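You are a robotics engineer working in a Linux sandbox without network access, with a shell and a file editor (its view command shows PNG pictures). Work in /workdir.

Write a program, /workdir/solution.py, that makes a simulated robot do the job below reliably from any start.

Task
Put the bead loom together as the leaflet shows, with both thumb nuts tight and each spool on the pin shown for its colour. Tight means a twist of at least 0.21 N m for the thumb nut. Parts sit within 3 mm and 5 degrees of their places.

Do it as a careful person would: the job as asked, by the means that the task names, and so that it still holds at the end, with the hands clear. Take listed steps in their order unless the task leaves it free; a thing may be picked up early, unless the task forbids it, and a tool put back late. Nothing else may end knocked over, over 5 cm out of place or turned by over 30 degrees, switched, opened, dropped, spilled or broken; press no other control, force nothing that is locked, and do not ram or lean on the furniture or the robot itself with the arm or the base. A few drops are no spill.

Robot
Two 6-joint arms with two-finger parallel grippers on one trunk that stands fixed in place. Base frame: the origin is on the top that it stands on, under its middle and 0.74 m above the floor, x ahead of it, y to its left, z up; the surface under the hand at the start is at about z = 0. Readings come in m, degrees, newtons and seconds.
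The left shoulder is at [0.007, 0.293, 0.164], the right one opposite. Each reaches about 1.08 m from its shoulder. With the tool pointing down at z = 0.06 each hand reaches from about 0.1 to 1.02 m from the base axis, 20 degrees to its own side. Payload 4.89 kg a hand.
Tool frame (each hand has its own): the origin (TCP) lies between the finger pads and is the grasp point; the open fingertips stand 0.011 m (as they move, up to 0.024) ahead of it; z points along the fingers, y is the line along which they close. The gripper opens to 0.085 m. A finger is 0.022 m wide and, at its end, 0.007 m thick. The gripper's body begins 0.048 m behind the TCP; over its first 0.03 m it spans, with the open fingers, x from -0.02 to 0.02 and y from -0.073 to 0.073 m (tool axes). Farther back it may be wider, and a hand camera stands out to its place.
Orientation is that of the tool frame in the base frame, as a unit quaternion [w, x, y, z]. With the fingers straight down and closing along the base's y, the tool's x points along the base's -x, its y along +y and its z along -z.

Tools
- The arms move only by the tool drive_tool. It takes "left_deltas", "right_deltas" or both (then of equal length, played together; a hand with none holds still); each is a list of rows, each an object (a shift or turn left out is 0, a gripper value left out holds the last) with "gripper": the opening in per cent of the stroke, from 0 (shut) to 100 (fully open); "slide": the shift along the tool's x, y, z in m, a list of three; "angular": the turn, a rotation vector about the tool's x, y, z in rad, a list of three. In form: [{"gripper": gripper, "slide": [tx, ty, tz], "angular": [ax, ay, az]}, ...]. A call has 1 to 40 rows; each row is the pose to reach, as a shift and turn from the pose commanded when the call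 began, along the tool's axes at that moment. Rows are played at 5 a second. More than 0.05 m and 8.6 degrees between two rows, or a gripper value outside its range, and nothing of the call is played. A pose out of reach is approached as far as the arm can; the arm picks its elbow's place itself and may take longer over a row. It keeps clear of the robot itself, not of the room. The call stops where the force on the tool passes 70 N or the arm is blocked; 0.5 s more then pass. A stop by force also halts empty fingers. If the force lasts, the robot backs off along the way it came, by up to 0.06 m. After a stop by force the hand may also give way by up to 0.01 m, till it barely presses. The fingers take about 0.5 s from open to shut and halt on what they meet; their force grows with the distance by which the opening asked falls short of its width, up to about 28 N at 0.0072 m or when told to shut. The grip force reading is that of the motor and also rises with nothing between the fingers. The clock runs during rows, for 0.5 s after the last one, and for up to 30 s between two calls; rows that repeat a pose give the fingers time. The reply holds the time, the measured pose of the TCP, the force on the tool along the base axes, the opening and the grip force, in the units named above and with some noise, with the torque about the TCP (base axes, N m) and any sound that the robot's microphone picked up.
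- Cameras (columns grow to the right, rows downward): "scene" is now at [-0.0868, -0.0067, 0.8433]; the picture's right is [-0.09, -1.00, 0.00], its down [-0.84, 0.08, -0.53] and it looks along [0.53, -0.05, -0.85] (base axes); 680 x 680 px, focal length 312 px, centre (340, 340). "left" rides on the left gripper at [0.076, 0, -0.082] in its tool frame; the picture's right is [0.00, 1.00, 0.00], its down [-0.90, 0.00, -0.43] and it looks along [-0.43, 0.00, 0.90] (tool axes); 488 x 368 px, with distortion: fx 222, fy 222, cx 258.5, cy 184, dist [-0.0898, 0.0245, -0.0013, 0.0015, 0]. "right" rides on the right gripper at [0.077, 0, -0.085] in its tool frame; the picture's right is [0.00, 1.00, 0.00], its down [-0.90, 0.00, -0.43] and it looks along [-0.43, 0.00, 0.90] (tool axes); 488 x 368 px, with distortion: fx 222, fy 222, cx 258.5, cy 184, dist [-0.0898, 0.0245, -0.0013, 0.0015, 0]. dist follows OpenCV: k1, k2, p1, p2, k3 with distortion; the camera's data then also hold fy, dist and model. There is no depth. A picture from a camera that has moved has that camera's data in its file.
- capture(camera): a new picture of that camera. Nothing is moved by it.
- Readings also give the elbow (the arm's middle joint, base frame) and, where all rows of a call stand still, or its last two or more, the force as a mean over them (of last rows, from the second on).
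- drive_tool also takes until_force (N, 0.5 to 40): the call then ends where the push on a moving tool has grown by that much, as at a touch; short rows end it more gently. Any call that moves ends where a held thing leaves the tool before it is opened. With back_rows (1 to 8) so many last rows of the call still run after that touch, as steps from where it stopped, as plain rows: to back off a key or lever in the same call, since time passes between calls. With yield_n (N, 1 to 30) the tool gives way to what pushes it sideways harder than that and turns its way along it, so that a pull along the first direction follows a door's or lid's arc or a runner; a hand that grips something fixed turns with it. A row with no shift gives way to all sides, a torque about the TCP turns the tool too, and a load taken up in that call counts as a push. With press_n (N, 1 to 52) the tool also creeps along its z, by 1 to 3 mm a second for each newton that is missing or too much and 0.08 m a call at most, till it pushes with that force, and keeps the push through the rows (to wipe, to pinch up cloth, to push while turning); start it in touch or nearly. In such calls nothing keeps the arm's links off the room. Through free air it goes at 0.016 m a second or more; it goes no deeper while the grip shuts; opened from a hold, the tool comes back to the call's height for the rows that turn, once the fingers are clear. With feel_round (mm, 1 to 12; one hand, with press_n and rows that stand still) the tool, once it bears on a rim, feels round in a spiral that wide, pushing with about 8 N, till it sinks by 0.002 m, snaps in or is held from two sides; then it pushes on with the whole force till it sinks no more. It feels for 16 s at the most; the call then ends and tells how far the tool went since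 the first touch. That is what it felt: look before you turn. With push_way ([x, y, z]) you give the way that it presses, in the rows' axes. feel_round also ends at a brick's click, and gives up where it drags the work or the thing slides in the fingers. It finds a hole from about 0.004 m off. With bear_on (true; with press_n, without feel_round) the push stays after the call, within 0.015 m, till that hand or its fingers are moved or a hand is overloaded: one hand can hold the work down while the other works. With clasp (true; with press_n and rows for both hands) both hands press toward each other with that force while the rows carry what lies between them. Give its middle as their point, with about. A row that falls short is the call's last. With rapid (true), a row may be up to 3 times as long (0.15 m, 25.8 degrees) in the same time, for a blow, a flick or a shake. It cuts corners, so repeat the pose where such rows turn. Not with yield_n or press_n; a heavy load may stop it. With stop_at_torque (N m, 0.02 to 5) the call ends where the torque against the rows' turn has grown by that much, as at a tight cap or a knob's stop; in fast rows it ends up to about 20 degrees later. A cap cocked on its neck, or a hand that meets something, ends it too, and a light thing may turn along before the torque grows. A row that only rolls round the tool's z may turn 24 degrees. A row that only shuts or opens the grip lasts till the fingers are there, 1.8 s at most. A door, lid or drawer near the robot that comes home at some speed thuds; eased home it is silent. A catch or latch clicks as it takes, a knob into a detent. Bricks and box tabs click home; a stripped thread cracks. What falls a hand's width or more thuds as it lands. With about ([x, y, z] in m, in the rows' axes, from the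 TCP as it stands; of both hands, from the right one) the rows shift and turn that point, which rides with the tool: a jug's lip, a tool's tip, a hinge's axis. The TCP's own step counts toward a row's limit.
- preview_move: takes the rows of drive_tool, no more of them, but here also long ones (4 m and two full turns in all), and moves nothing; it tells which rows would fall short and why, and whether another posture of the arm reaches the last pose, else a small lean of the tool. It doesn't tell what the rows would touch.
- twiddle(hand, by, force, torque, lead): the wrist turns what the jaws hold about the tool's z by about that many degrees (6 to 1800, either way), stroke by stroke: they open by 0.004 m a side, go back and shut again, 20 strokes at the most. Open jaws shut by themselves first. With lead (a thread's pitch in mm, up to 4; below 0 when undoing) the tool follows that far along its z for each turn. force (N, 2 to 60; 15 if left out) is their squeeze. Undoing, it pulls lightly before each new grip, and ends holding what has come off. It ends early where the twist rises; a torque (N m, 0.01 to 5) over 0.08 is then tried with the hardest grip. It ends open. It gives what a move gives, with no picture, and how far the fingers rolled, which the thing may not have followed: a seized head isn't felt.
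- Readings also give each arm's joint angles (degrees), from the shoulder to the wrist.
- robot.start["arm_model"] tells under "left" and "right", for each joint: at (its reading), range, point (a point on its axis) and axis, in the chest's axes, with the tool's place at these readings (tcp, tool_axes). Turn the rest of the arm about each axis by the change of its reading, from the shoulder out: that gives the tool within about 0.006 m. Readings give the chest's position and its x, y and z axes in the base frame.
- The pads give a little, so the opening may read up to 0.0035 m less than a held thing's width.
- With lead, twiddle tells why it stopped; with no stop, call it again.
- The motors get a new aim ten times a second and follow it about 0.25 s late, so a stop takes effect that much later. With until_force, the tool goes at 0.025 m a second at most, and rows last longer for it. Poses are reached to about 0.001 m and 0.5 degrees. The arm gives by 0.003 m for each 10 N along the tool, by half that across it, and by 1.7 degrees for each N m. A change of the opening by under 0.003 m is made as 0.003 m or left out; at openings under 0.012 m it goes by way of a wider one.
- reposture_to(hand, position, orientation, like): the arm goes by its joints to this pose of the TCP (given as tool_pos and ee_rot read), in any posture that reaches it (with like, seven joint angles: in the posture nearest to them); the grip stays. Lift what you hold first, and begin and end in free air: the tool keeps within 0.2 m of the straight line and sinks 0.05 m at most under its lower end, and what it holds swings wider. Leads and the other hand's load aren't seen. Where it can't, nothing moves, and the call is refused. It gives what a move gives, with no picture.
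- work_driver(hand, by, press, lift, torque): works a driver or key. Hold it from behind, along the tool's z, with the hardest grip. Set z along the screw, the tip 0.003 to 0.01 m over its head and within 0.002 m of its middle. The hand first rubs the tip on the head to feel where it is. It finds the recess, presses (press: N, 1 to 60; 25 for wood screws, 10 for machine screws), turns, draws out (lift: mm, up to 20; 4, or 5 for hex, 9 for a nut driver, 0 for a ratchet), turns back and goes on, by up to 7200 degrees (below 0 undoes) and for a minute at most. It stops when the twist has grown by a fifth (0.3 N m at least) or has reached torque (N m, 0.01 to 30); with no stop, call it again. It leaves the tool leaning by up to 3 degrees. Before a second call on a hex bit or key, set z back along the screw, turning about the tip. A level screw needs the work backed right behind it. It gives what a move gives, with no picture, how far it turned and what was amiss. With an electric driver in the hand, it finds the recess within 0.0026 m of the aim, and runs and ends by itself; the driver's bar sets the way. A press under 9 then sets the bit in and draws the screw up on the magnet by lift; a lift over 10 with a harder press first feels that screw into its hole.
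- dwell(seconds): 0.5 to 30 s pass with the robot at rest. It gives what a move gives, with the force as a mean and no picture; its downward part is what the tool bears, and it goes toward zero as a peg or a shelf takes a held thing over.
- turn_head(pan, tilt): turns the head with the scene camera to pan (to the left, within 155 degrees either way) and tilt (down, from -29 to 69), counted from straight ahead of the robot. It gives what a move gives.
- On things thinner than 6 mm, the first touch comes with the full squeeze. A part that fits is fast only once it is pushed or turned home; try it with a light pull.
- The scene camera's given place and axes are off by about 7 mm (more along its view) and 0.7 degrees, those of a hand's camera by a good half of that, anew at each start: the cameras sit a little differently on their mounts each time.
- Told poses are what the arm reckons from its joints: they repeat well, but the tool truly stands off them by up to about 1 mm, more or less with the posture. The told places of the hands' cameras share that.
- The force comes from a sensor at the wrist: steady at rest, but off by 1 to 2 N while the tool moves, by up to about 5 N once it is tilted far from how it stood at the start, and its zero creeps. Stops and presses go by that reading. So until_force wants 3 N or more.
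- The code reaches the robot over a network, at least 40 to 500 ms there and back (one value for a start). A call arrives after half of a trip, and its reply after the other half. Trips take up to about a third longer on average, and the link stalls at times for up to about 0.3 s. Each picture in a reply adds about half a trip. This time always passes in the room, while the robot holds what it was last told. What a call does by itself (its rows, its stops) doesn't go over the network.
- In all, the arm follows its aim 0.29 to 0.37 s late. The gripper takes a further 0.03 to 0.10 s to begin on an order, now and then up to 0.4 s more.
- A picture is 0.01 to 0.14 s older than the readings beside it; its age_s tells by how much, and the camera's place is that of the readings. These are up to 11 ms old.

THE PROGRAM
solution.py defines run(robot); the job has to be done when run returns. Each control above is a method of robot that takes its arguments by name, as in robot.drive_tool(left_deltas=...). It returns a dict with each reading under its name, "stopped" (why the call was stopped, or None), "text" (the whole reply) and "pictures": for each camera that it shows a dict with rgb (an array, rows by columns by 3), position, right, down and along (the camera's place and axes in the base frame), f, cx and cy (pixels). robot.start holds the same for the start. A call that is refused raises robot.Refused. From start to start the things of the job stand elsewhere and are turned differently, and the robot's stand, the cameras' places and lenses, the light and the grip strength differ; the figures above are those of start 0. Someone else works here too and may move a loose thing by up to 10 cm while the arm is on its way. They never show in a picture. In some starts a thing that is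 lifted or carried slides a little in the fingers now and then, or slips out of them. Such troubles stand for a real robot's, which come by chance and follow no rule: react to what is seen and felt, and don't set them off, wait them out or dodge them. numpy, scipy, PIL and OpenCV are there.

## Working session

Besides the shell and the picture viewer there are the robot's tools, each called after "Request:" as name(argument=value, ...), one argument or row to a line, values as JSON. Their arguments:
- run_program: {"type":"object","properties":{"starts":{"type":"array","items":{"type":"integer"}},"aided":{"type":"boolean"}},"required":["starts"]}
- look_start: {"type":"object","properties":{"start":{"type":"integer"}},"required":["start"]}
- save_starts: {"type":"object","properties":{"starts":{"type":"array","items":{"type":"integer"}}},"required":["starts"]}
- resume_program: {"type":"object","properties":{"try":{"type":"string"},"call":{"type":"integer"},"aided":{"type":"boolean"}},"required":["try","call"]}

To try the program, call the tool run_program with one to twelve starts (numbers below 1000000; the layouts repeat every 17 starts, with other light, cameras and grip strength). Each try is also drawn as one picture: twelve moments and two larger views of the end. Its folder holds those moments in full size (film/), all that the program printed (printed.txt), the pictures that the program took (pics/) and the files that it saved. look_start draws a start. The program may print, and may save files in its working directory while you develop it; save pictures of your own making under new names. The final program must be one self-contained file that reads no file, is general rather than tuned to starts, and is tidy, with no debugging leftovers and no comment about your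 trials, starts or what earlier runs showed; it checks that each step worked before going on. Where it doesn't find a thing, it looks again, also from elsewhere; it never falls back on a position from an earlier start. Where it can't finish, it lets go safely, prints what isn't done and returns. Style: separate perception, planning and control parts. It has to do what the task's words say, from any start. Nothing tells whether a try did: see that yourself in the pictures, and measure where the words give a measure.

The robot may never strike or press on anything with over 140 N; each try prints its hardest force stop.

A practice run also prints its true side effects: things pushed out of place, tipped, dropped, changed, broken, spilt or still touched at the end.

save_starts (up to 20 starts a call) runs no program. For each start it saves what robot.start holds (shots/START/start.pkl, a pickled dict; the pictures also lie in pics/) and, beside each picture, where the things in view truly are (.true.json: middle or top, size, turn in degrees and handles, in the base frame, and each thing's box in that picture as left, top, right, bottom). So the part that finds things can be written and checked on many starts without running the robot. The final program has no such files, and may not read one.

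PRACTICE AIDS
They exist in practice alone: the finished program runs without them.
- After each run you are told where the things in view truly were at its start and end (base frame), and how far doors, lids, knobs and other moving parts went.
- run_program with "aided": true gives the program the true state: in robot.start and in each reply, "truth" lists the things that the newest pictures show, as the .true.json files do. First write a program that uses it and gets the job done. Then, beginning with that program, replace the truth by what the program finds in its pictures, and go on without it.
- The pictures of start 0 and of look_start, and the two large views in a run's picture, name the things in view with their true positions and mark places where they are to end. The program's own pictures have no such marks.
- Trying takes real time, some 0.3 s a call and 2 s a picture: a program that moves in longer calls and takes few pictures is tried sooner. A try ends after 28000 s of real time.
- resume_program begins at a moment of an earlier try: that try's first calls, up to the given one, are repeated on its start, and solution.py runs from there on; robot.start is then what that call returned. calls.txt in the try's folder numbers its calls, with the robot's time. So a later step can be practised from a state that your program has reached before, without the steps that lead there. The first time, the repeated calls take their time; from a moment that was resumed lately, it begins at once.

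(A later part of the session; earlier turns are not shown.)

View /workdir/pics/m0.png

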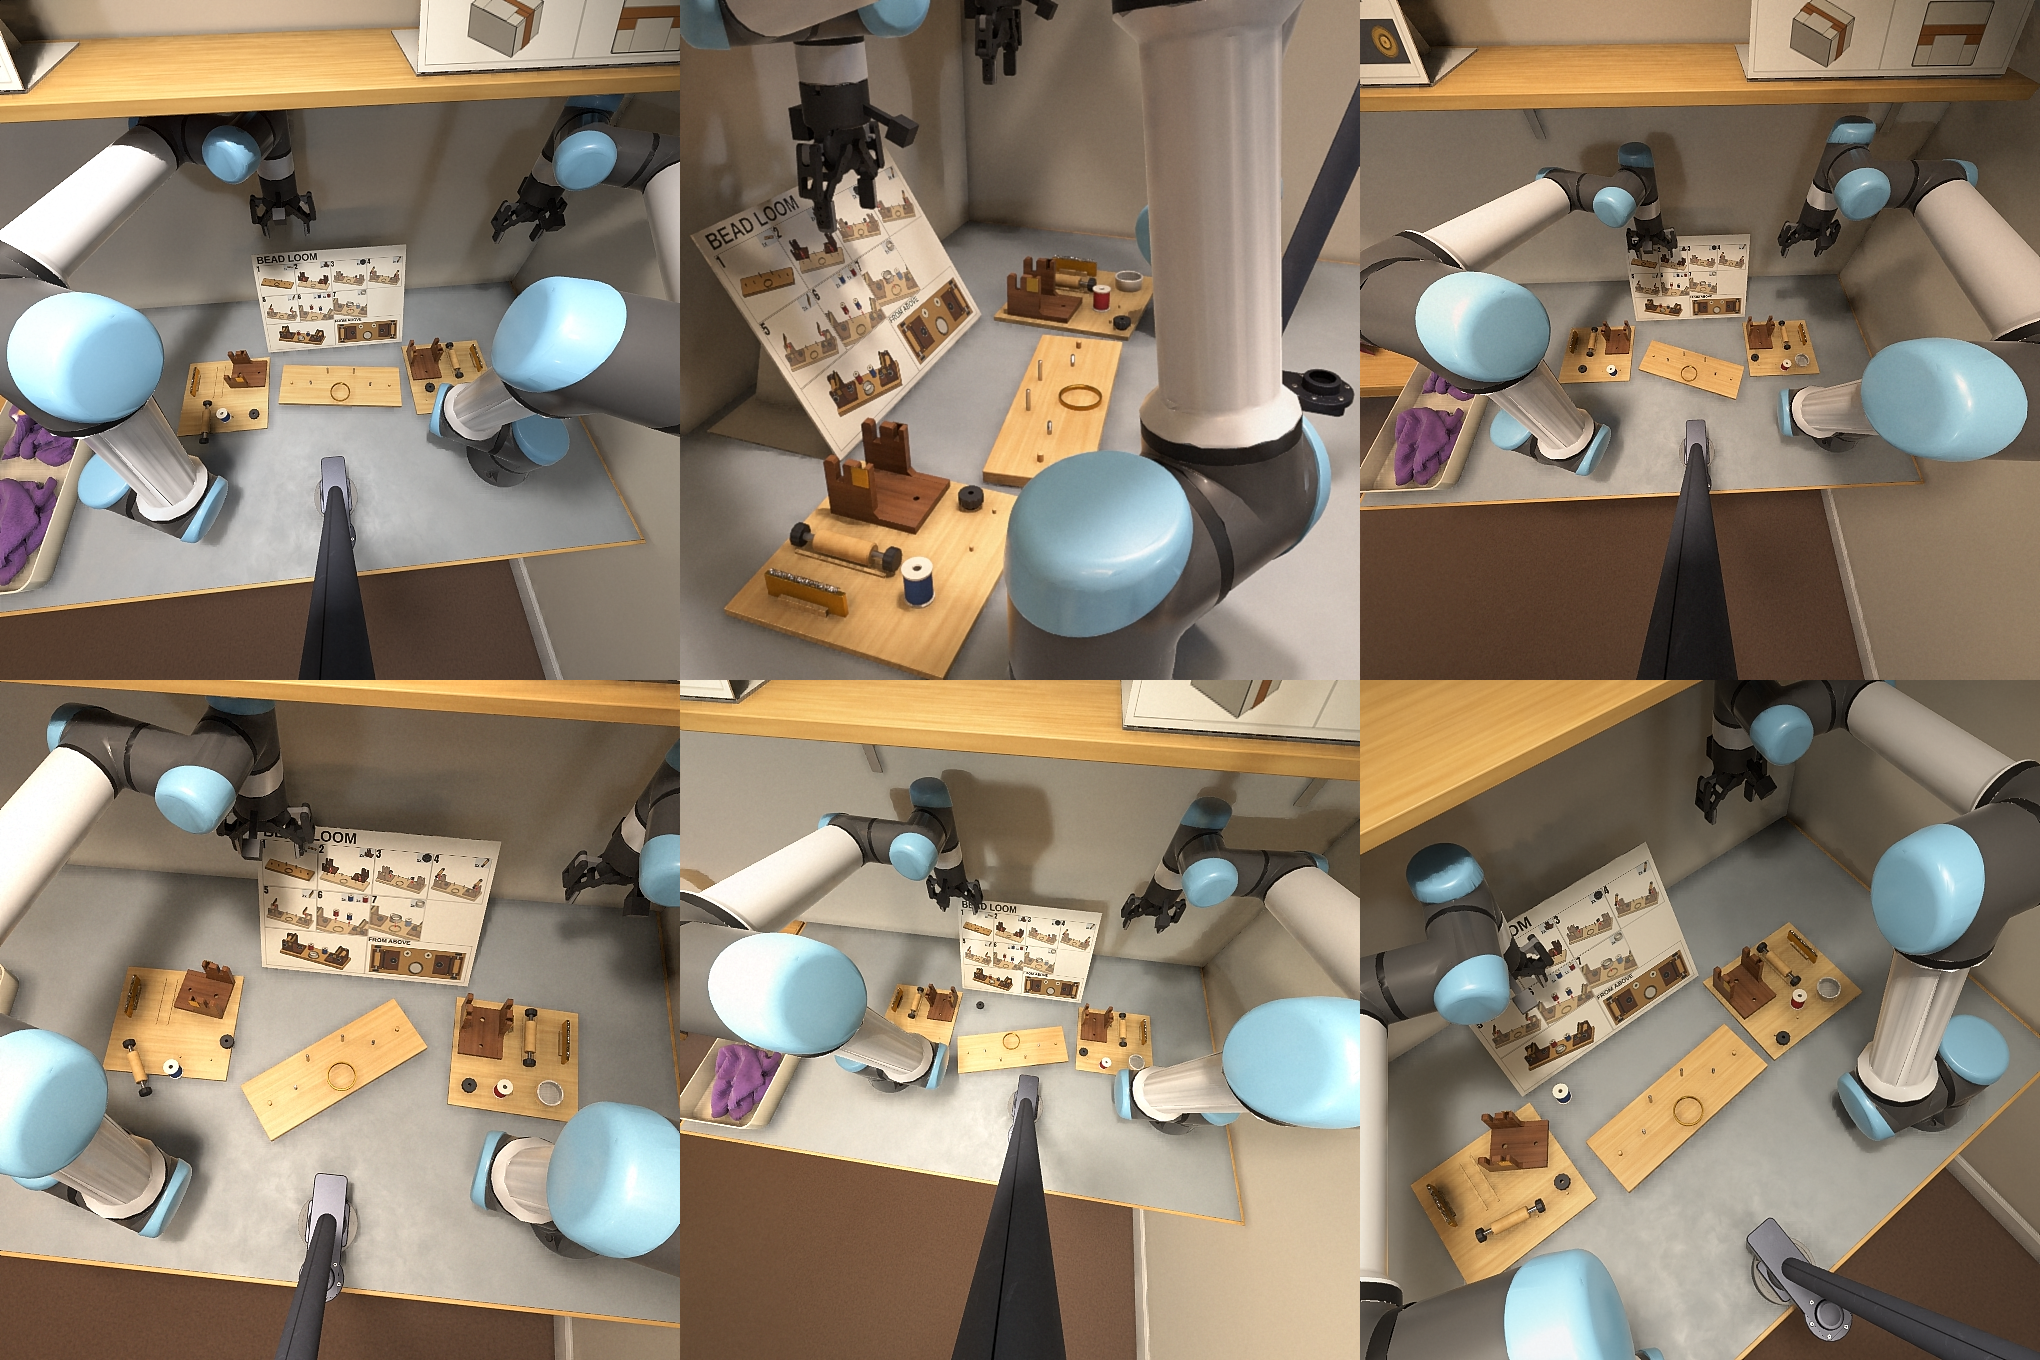

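View /workdir/pics/m6.png

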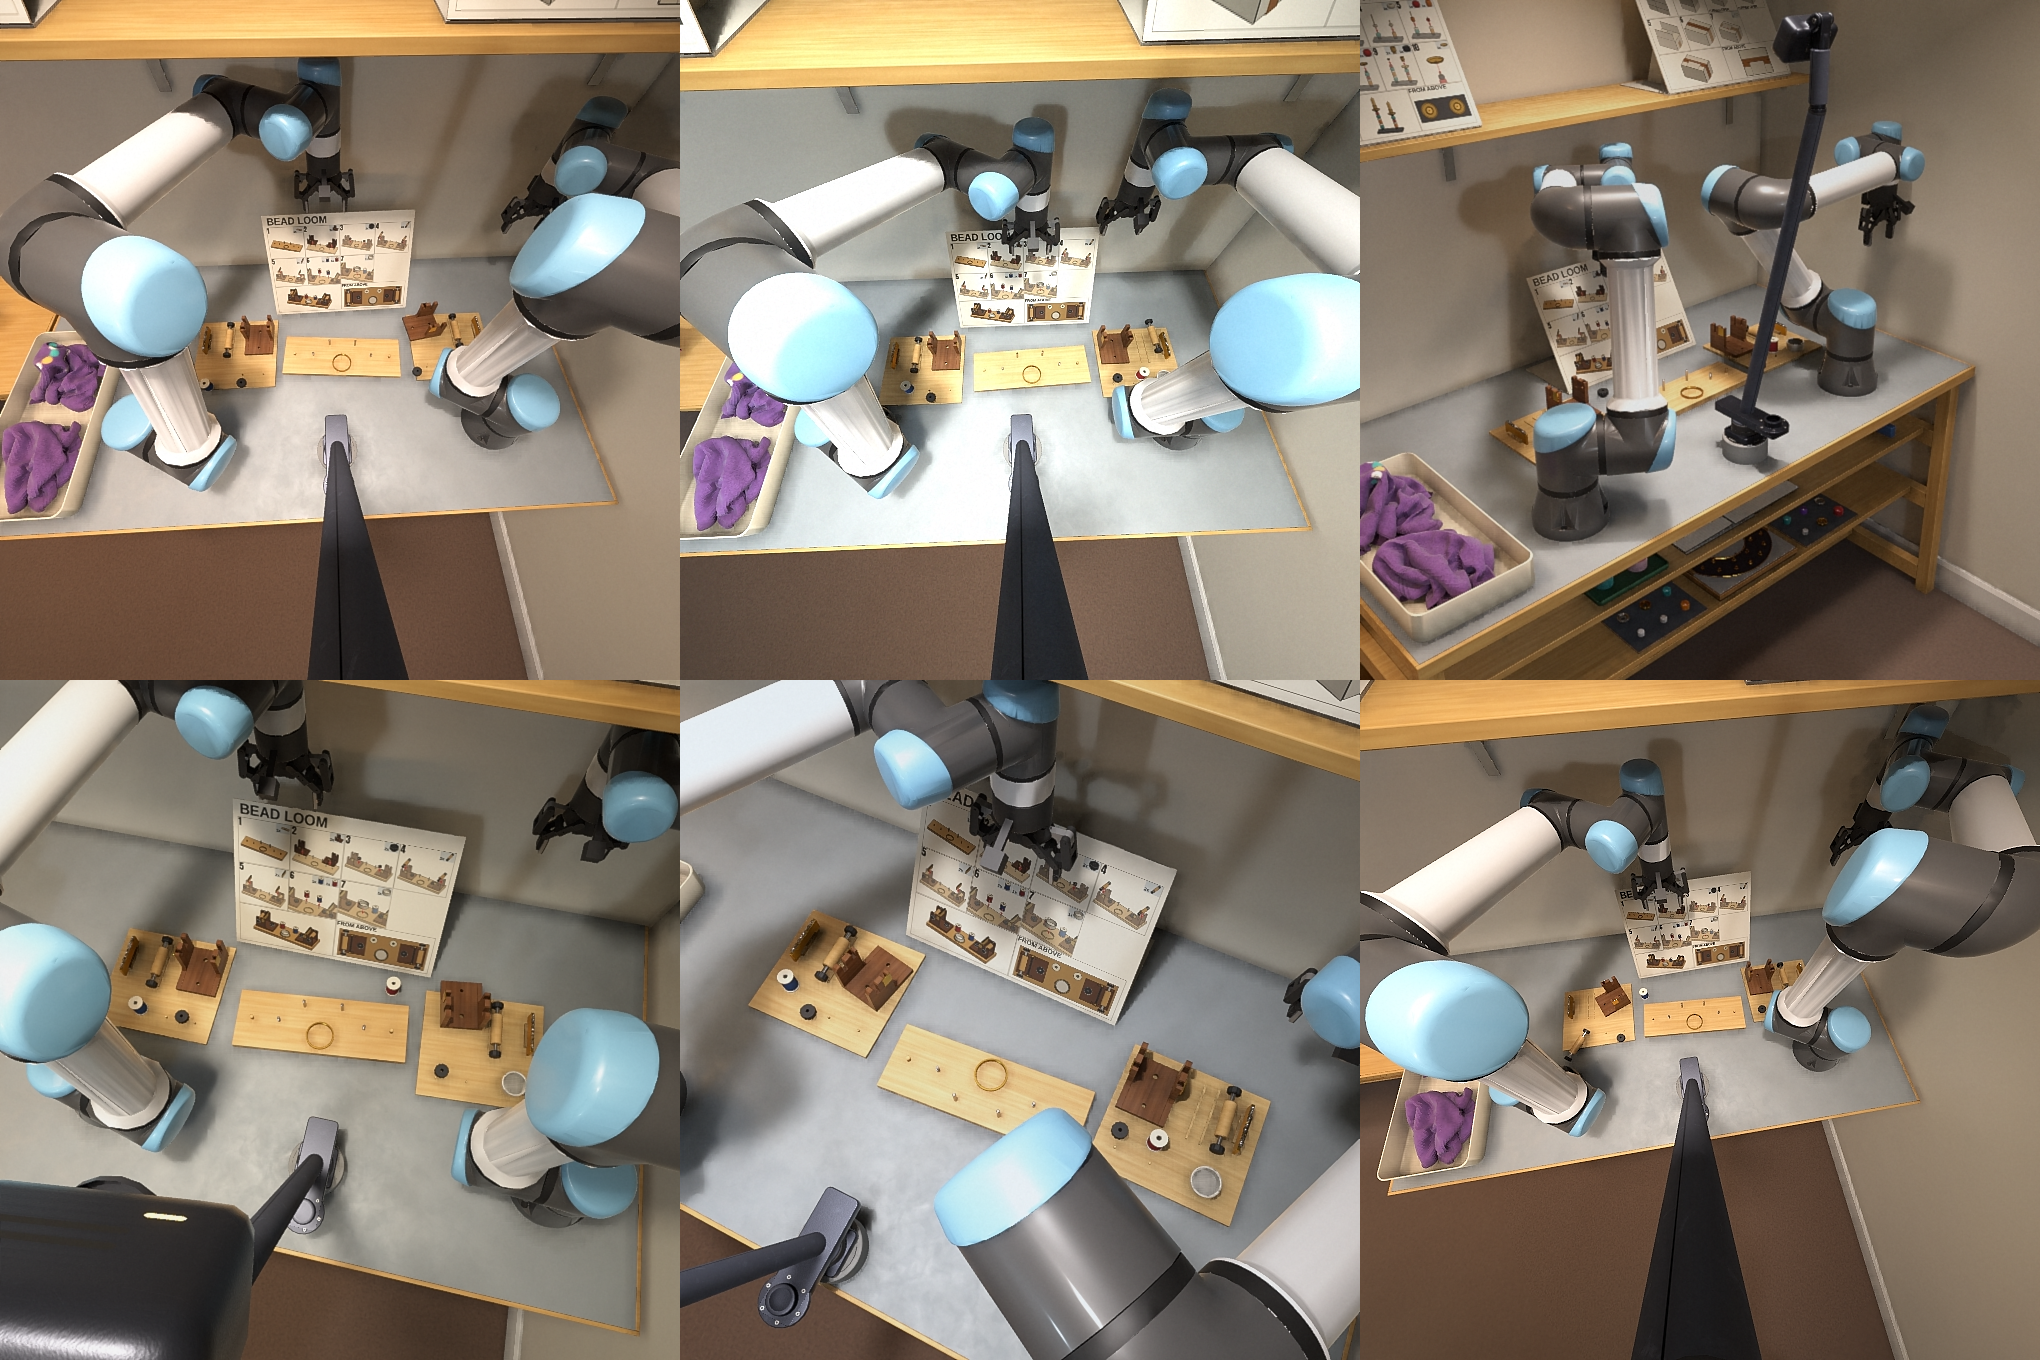

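View /workdir/pics/m12.png

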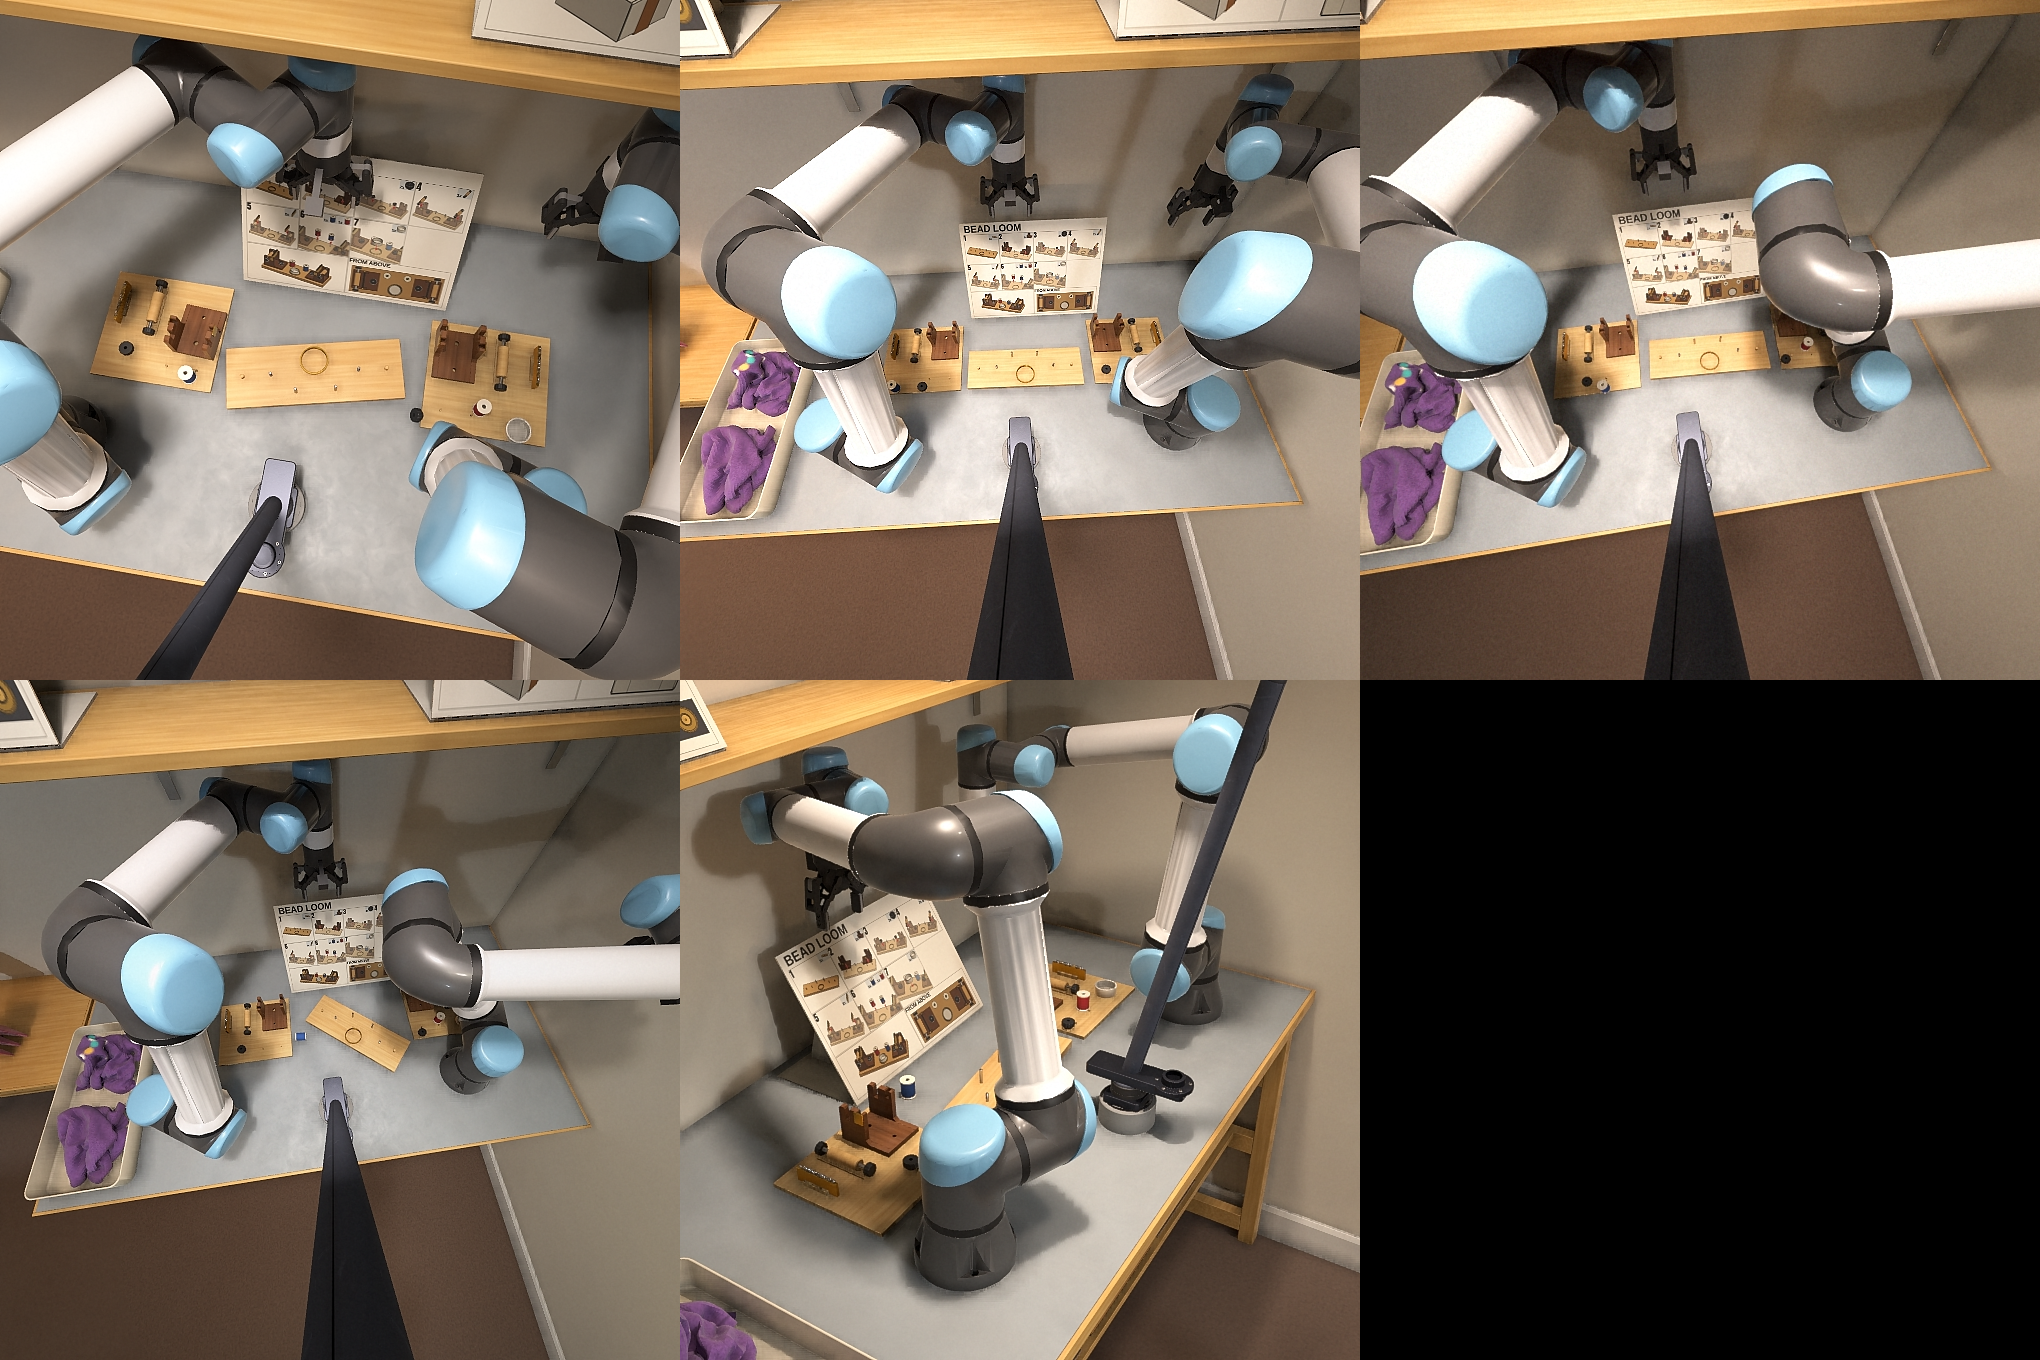

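```bash
mkdir -p /workdir/dev; cd /workdir; cat > dev/base.py <<'EOF'
import numpy as np, cv2, pickle, json
from scipy.spatial.transform import Rotation as Rot

def quat_R(q): return Rot.from_quat([q[1],q[2],q[3],q[0]]).as_matrix()
def Rz(a): return Rot.from_euler('z',a,degrees=True).as_matrix()
def Ry(a): return Rot.from_euler('y',a,degrees=True).as_matrix()
def Rx(a): return Rot.from_euler('x',a,degrees=True).as_matrix()
DOWN=np.diag([-1.,1.,-1.])
def down(yaw=0,pitch=0): return Rz(yaw)@Ry(-pitch)@DOWN

class Arm:
    def __init__(s,robot,side,log):
        s.robot=robot; s.side=side; s.log=log; s.r=robot.start; s.sync()
    def sync(s):
        s.p=np.array(s.r[s.side+'_tool_pos']); s.R=quat_R(s.r[s.side+'_ee_rot'])
    @property
    def pos(s): return np.array(s.r[s.side+'_tool_pos'])
    @property
    def force(s): return np.array(s.r[s.side+'_contact_force'])
    def go(s,p=None,R=None,grip=None,step=0.04,**kw):
        p=s.p if p is None else np.array(p,float); R=s.R if R is None else R
        d=s.R.T@(p-s.p); w=Rot.from_matrix(s.R.T@R).as_rotvec()
        n=int(max(1,np.ceil(np.linalg.norm(d)/step),np.ceil(np.linalg.norm(w)/np.radians(8))))
        n=min(n,40)
        rows=[dict(slide=list(d*k/n),angular=list(w*k/n)) for k in range(1,n+1)]
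        if grip is not None:
            for r in rows: r['gripper']=grip
        s.r=s.robot.drive_tool(**{s.side+'_deltas':rows},**kw)
        s.p,s.R=p,R
        if s.r['stopped']: print('STOP',s.r['stopped']); s.sync()
        print(s.side,'go',np.round(p,4),'->',s.pos,'F',s.force,'open',s.r[s.side+'_opening'],'pics',list(s.r.get('pictures',{})), s.r[s.side+'_joint angles'])
        return s.r
    def snap(s,tag):
        r=s.robot.capture(camera=s.side)
        s.log.append(dict(tag=tag,side=s.side,pic=r['pictures'][s.side],truth=r.get('truth'),pos=s.pos,rot=s.r[s.side+'_ee_rot']))
        return r
    def look(s,target,dist,yaw,tilt,tag):
        """camera at dist from target, its axis tilted by tilt from the vertical"""
        R=down(yaw,tilt-25.5)
        along=R@np.array([-0.43,0,0.903]); cam=np.array(target)-dist*along
        s.go(cam-R@np.array([0.076,0,-0.083]),R); return s.snap(tag)
EOF
cat dev/base.py > solution.py; cat >> solution.py <<'EOF'

def run(robot):
    log=[]
    print([m for m in dir(robot) if not m.startswith('_')])
    L=Arm(robot,'left',log); Rr=Arm(robot,'right',log)
    L.go([0.35,0.1,0.33])
    print(L.r['text'])
    r=L.look([0.49,-0.035,0.14],0.28,0,55,'leaf')
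    print(r['text'], list(r))
    for z,x in ((0.19,0.52),(0.115,0.482),(0.045,0.447)):
        for y in (0.09,-0.02,-0.14):
            L.look([x,y,z],0.16,0,55,'leaf')
    L.go([0.3,0.0,0.25],down())
    L.look([0.22,-0.025,0],0.3,0,10,'bed')
    L.look([0.22,-0.025,0],0.2,0,25,'bed')
    L.look([0.22,0.09,0],0.18,0,35,'bed')
    L.go([0.3,0.25,0.25],down())
    L.look([0.29,0.29,0],0.3,0,10,'board')
    L.look([0.335,0.222,0.04],0.18,0,25,'frame')
    L.look([0.335,0.222,0.04],0.18,0,5,'frame')
    L.look([0.335,0.222,0.04],0.18,-45,45,'frame')
    L.look([0.335,0.222,0.04],0.18,-90,55,'frame')
    L.look([0.335,0.35,0.02],0.17,-90,45,'roller')
    L.look([0.335,0.35,0.02],0.17,0,25,'roller')
    L.look([0.245,0.27,0.02],0.17,0,25,'small')
    pickle.dump(log,open('log.pkl','wb'))
EOF
```

```text
(no output)
```

Request:
run_program(
  starts=[1],
  aided=true,
)

```text
start 1: the program ran to its end; ended at 45 s after 45 calls; force stops 0; side effects: none; picture: runs/002_start1/film.png
truly, at the start (base frame, m): loom bed middle [0.222, -0.025, 0.024], turned -82.0 degrees; end frame middle [0.335, 0.222, 0.044], turned 0.0 degrees; warp roller middle [0.335, 0.314, 0.021], turned -90.0 degrees; spring comb middle [0.335, 0.38, 0.025], turned -90.0 degrees; thread spool middle [0.243, 0.338, 0.027], turned -112.0 degrees; end frame middle [0.335, -0.292, 0.044], turned 0.0 degrees; warp roller middle [0.335, -0.384, 0.021], turned -90.0 degrees; spring comb middle [0.335, -0.45, 0.025], turned -90.0 degrees; thread spool middle [0.25, -0.321, 0.027], turned -50.0 degrees; bead dish middle [0.229, -0.422, 0.019], turned -90.0 degrees; thumb nut middle [0.251, 0.201, 0.017], turned 166.0 degrees; thumb nut middle [0.202, -0.264, 0.017], turned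 121.0 degrees; leaflet middle [0.525, -0.035, 0.133], turned -90.0 degrees; parts board middle [0.295, -0.36, 0.009], turned -90.0 degrees; parts board middle [0.295, 0.29, 0.009], turned -90.0 degrees
truly, at the end (base frame, m): loom bed middle [0.222, -0.025, 0.024], turned -82.0 degrees; end frame middle [0.335, 0.222, 0.044], turned 0.0 degrees; warp roller middle [0.335, 0.314, 0.021], turned -90.0 degrees; spring comb middle [0.335, 0.38, 0.025], turned -90.0 degrees; thread spool middle [0.243, 0.338, 0.027], turned -112.0 degrees; end frame middle [0.335, -0.292, 0.044], turned 0.0 degrees; warp roller middle [0.335, -0.384, 0.021], turned -90.0 degrees; spring comb middle [0.335, -0.45, 0.025], turned -90.0 degrees; thread spool middle [0.25, -0.321, 0.027], turned -50.0 degrees; thumb nut middle [0.251, 0.201, 0.017], turned 166.0 degrees; parts board middle [0.295, 0.29, 0.009], turned -90.0 degrees; parts board middle [0.295, -0.36, 0.009], turned -90.0 degrees; leaflet middle [0.525, -0.035, 0.133], turned -90.0 degrees
 -0.0204  0.1714] F [ 0.8  0.5 -0.5] open 0.0853 pics [] [42.8, 13.1, 0.0, 113.5, 149.1, 109.5, 38.7]
left go [ 0.458  -0.14    0.1721] -> [ 0.4572 -0.1408  0.1714] F [ 0.3  0.1 -0.2] open 0.0853 pics [] [51.3, 25.1, 0.0, 95.6, 140.0, 112.7, 47.3]
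left go [0.423  0.09   0.1021] -> [0.4228 0.0901 0.1021] F [ 0.5 -0.3 -0.3] open 0.0853 pics [] [34.4, 8.4, 0.0, 135.0, 168.5, 106.0, 30.7]
left go [ 0.423  -0.02    0.1021] -> [ 0.4223 -0.0203  0.1011] F [ 0.4  0.9 -0.1] open 0.0853 pics [] [45.7, 18.1, 0.0, 120.2, 159.7, 110.8, 41.8]
left go [ 0.423  -0.14    0.1021] -> [ 0.4223 -0.1404  0.1017] F [ 0.3  0.5 -0.2] open 0.0853 pics [] [53.9, 28.7, 0.0, 101.9, 148.9, 113.5, 50.1]
left go [0.3  0.   0.25] -> [ 0.2993 -0.0005  0.2499] F [ 0.5 -0.2  0.1] open 0.0853 pics [] [44.2, -2.2, 0.0, 106.6, 104.8, 90.0, 44.0]
left go [ 0.2191 -0.025   0.1952] -> [ 0.2189 -0.0251  0.1953] F [0.8 0.2 0.3] open 0.0853 pics [] [47.8, 2.2, 0.0, 108.9, 100.4, 78.7, 46.9]
left go [ 0.2109 -0.025   0.0977] -> [ 0.2108 -0.0249  0.0977] F [ 0.5 -0.2  0.1] open 0.0853 pics [] [54.4, 6.3, 0.0, 122.5, 128.1, 89.5, 54.2]
left go [0.2055 0.09   0.0782] -> [0.2051 0.09   0.0779] F [ 0.5 -0.2  0.2] open 0.0853 pics [] [49.3, -7.5, 0.0, 143.0, 141.8, 96.9, 48.7]
left go [0.3  0.25 0.25] -> [0.2997 0.2505 0.2498] F [ 0.  -0.1 -0.1] open 0.0853 pics [] [7.7, -33.0, 0.0, 127.2, 94.4, 89.6, 7.9]
left go [0.2891 0.29   0.1952] -> [0.2889 0.29   0.195 ] F [0.4 0.1 0.6] open 0.0853 pics [] [-1.1, -26.0, 0.0, 129.5, 88.0, 89.9, -1.0]
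left go [0.3343 0.222  0.1195] -> [0.3341 0.2215 0.1195] F [0.1 0.3 0.4] open 0.0853 pics [] [12.6, -16.1, 0.0, 138.4, 121.6, 90.0, 12.7]
left go [0.3615 0.222  0.115 ] -> [0.3615 0.2215 0.1151] F [-0.1 -0.1  0. ] open 0.0853 pics [] [9.1, -1.3, 0.0, 124.2, 102.4, 86.6, 8.5]
left go [0.3153 0.2417 0.1145] -> [0.3152 0.2419 0.1147] F [ 0.2  0.3 -0.5] open 0.0853 pics [] [-3.9, -36.6, 0.0, 154.8, 131.3, 75.4, -47.2]
left go [0.335  0.2624 0.1085] -> [0.3347 0.2624 0.1083] F [ 0.6  0.7 -0.9] open 0.0853 pics [] [-20.9, -26.4, 0.0, 148.1, 110.3, 62.7, -113.5]
left go [0.335  0.3708 0.0874] -> [0.335  0.371  0.0874] F [ 0.   0.2 -0.7] open 0.0853 pics [] [-35.5, -25.8, 0.0, 148.3, 110.6, 74.2, -127.4]
left go [0.3385 0.35   0.0905] -> [0.3385 0.3497 0.0902] F [0.1 0.1 0.2] open 0.0853 pics [] [-13.6, -23.1, 0.0, 147.6, 123.9, 90.1, -13.4]
left go [0.2485 0.27   0.0905] -> [0.2483 0.2699 0.0905] F [ 0.7  0.  -0.2] open 0.0853 pics [] [4.7, -35.9, 0.0, 152.5, 116.2, 90.0, 4.8]
```

```bash
cd /workdir; ls runs/002_start1 runs/002_start1/*/ | head -80; head -40 runs/002_start1/printed.txt | cut -c1-600; head -8 runs/002_start1/calls.txt | cut -c1-300; cat runs/002_start1/printed.txt | sed -n 40,50p | cut -c1-400
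```

```text
runs/002_start1:
calls.txt
film
film.png
log.pkl
pics
printed.txt
solution.py

runs/002_start1/film/:
00_0s.png
01_5s.png
02_5s.png
03_11s.png
04_16s.png
05_22s.png
06_22s.png
07_29s.png
08_36s.png
09_43s.png
10_43s.png
11_45s.png

runs/002_start1/pics/:
000_left.json
000_left.png
000_right.json
000_right.png
000_scene.json
000_scene.png
003_left.json
003_left.png
006_left.json
006_left.png
008_left.json
008_left.png
010_left.json
010_left.png
013_left.json
013_left.png
015_left.json
015_left.png
017_left.json
017_left.png
020_left.json
020_left.png
022_left.json
022_left.png
024_left.json
024_left.png
028_left.json
028_left.png
030_left.json
030_left.png
032_left.json
032_left.png
036_left.json
036_left.png
038_left.json
038_left.png
040_left.json
040_left.png
043_left.json
043_left.png
045_left.json
045_left.png
047_left.json
047_left.png
050_left.json
050_left.png
052_left.json
052_left.png
['Refused', 'start']
left go [0.35 0.1  0.33] -> [0.3497 0.1003 0.3301] F [ 0.5 -0.4  0. ] open 0.0853 pics [] [29.7, -11.2, 0.0, 102.6, 91.7, 90.0, 29.8]
clock: 1.5
left_tool_pos: [0.3497, 0.1003, 0.3301]
left_ee_rot: [0.002, -0.001, 1.0, -0.001]
left_contact_force: [0.5, -0.4, 0.0]
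left_torque: [0.05, 0.06, 0.0]
left_opening: 0.0853
left_grasp_force: 0.0
left_joint angles: [29.7, -11.2, 0.0, 102.6, 91.7, 90.0, 29.8]
left_elbow: [-0.015, 0.4551, 0.5809]
right_tool_pos: [0.472, -0.4565, 0.3457]
right_ee_rot: [0.0, 0.0, 1.0, 0.0]
right_contact_force: [0.2, 0.2, 0.1]
right_torque: [-0.02, 0.02, 0.02]
right_opening: 0.0853
right_grasp_force: 0.0
right_joint angles: [-24.0, -13.7, 0.0, 102.1, 88.4, 90.0, -24.0]
right_elbow: [-0.0288, -0.3729, 0.577]
left joints allow a turn about the tool's z of: [200.0, -140.0]
chest position: [-0.0002, 0.0001, 0.164]
chest axes: [[1.0, 0.0001, 0.0], [-0.0001, 1.0, 0.0], [0.0, 0.0, 1.0]]
left go [ 0.3677 -0.035   0.266 ] -> [ 0.3673 -0.0349  0.2657] F [ 0.6  0.5 -0.5] open 0.0853 pics [] [51.7, 2.1, 0.0, 109.7, 131.1, 112.6, 47.5]
taken ['stopped', 'text', 'taken', 'truth', 'pictures']
left go [0.496  0.09   0.2471] -> [0.496  0.09   0.2465] F [0.4 0.1 0. ] open 0.0853 pics [] [29.0, -0.4, 0.0, 117.0, 143.0, 103.5, 25.5]
left go [ 0.496  -0.02    0.2471] -> [ 0.4955 -0.021   0.2462] F [0.3 0.  0. ] open 0.0853 pics [] [40.0, 10.6, 0.0, 104.1, 138.1, 108.4, 36.0]
left go [ 0.496  -0.14    0.2471] -> [ 0.4949 -0.1407  0.2467] F [ 0.5  0.5 -0.6] open 0.0853 pics [] [48.6, 23.1, 0.0, 86.6, 130.1, 111.6, 44.4]
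left go [0.458  0.09   0.1721] -> [0.4573 0.0903 0.1715] F [ 1.1  0.6 -0.3] open 0.0853 pics [] [31.6, 2.3, 0.0, 127.3, 155.5, 104.7, 27.9]
left go [ 0.458  -0.02    0.1721] -> [ 0.4571 -0.0204  0.1714] F [ 0.8  0.5 -0.5] open 0.0853 pics [] [42.8, 13.1, 0.0, 113.5, 149.1, 109.5, 38.7]
left go [ 0.458  -0.14    0.1721] -> [ 0.4572 -0.1408  0.1714] F [ 0.3  0.1 -0.2] open 0.0853 pics [] [51.3, 25.1, 0.0, 95.6, 140.0, 112.7, 47.3]
left go [0.423  0.09   0.1021] -> [0.4228 0.0901 0.1021] F [ 0.5 -0.3 -0.3] open 0.0853 pics [] [34.4, 8.4, 0.0, 135.0, 168.5, 106.0, 30.7]
left go [ 0.423  -0.02    0.1021] -> [ 0.4223 -0.0203  0.1011] F [ 0.4  0.9 -0.1] open 0.0853 pics [] [45.7, 18.1, 0.0, 120.2, 159.7, 110.8, 41.8]
left go [ 0.423  -0.14    0.1021] -> [ 0.4223 -0.1404  0.1017] F [ 0.3  0.5 -0.2] open 0.0853 pics [] [53.9, 28.7, 0.0, 101.9, 148.9, 113.5, 50.1]
left go [0.3  0.   0.25] -> [ 0.2993 -0.0005  0.2499] F [ 0.5 -0.2  0.1] open 0.0853 pics [] [44.2, -2.2, 0.0, 106.6, 104.8, 90.0, 44.0]
left go [ 0.2191 -0.025   0.1952] -> [ 0.2189 -0.0251  0.1953] F [0.8 0.2 0.3] open 0.0853 pics [] [47.8, 2.2, 0.0, 108.9, 100.4, 78.7, 46.9]
left go [ 0.2109 -0.025   0.0977] -> [ 0.2108 -0.0249  0.0977] F [ 0.5 -0.2  0.1] open 0.0853 pics [] [54.4, 6.3, 0.0, 122.5, 128.1, 89.5, 54.2]
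left go [0.2055 0.09   0.0782] -> [0.2051 0.09   0.0779] F [ 0.5 -0.2  0.2] open 0.0853 pics [] [49.3, -7.5, 0.0, 143.0, 141.8, 96.9, 48.7]
left go [0.3  0.25 0.25] -> [0.2997 0.2505 0.2498] F [ 0.  -0.1 -0.1] open 0.0853 pics [] [7.7, -33.0, 0.0, 127.2, 94.4, 89.6, 7.9]
left go [0.2891 0.29   0.1952] -> [0.2889 0.29   0.195 ] F [0.4 0.1 0.6] open 0.0853 pics [] [-1.1, -26.0, 0.0, 129.5, 88.0, 89.9, -1.0]
left go [0.3343 0.222  0.1195] -> [0.3341 0.2215 0.1195] F [0.1 0.3 0.4] open 0.0853 pics [] [12.6, -16.1, 0.0, 138.4, 121.6, 90.0, 12.7]
1 1.5 s drive_tool
2 3.2 s drive_tool
3 3.4 s capture
4 5.2 s drive_tool
5 5.4 s capture
6 6.8 s drive_tool
7 7.0 s capture
8 8.4 s drive_tool
left go [0.3343 0.222  0.1195] -> [0.3341 0.2215 0.1195] F [0.1 0.3 0.4] open 0.0853 pics [] [12.6, -16.1, 0.0, 138.4, 121.6, 90.0, 12.7]
left go [0.3615 0.222  0.115 ] -> [0.3615 0.2215 0.1151] F [-0.1 -0.1  0. ] open 0.0853 pics [] [9.1, -1.3, 0.0, 124.2, 102.4, 86.6, 8.5]
left go [0.3153 0.2417 0.1145] -> [0.3152 0.2419 0.1147] F [ 0.2  0.3 -0.5] open 0.0853 pics [] [-3.9, -36.6, 0.0, 154.8, 131.3, 75.4, -47.2]
left go [0.335  0.2624 0.1085] -> [0.3347 0.2624 0.1083] F [ 0.6  0.7 -0.9] open 0.0853 pics [] [-20.9, -26.4, 0.0, 148.1, 110.3, 62.7, -113.5]
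left go [0.335  0.3708 0.0874] -> [0.335  0.371  0.0874] F [ 0.   0.2 -0.7] open 0.0853 pics [] [-35.5, -25.8, 0.0, 148.3, 110.6, 74.2, -127.4]
left go [0.3385 0.35   0.0905] -> [0.3385 0.3497 0.0902] F [0.1 0.1 0.2] open 0.0853 pics [] [-13.6, -23.1, 0.0, 147.6, 123.9, 90.1, -13.4]
left go [0.2485 0.27   0.0905] -> [0.2483 0.2699 0.0905] F [ 0.7  0.  -0.2] open 0.0853 pics [] [4.7, -35.9, 0.0, 152.5, 116.2, 90.0, 4.8]
```

```bash
cd /workdir; cat > dev/mos.py <<'EOF'
import sys,pickle,numpy as np,cv2
def mos(ims,cols,name,scale=1):
    ims=[cv2.resize(i,None,fx=scale,fy=scale,interpolation=cv2.INTER_CUBIC) if scale!=1 else i for i in ims]
    h=max(i.shape[0] for i in ims); w=max(i.shape[1] for i in ims)
    ims=[np.pad(i,((0,h-i.shape[0]),(0,w-i.shape[1]),(0,0))) for i in ims]
    while len(ims)%cols: ims.append(ims[0]*0)
    cv2.imwrite(name,np.vstack([np.hstack(ims[k:k+cols]) for k in range(0,len(ims),cols)])[...,::-1])
EOF
python3 -c "
import sys; sys.path.insert(0,'dev')
from mos import *
log=pickle.load(open('runs/002_start1/log.pkl','rb'))
I=[np.ascontiguousarray(l['pic']['rgb'][::-1,::-1]) for l in log]
mos([I[k][90:] for k in (1,3,4,5,7,9)],2,'pics/a.png',2)
mos([I[k][60:] for k in (11,12,14,15,16,17,18,19)],2,'pics/b.png',1.7)
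"
```

```text
(no output)
```

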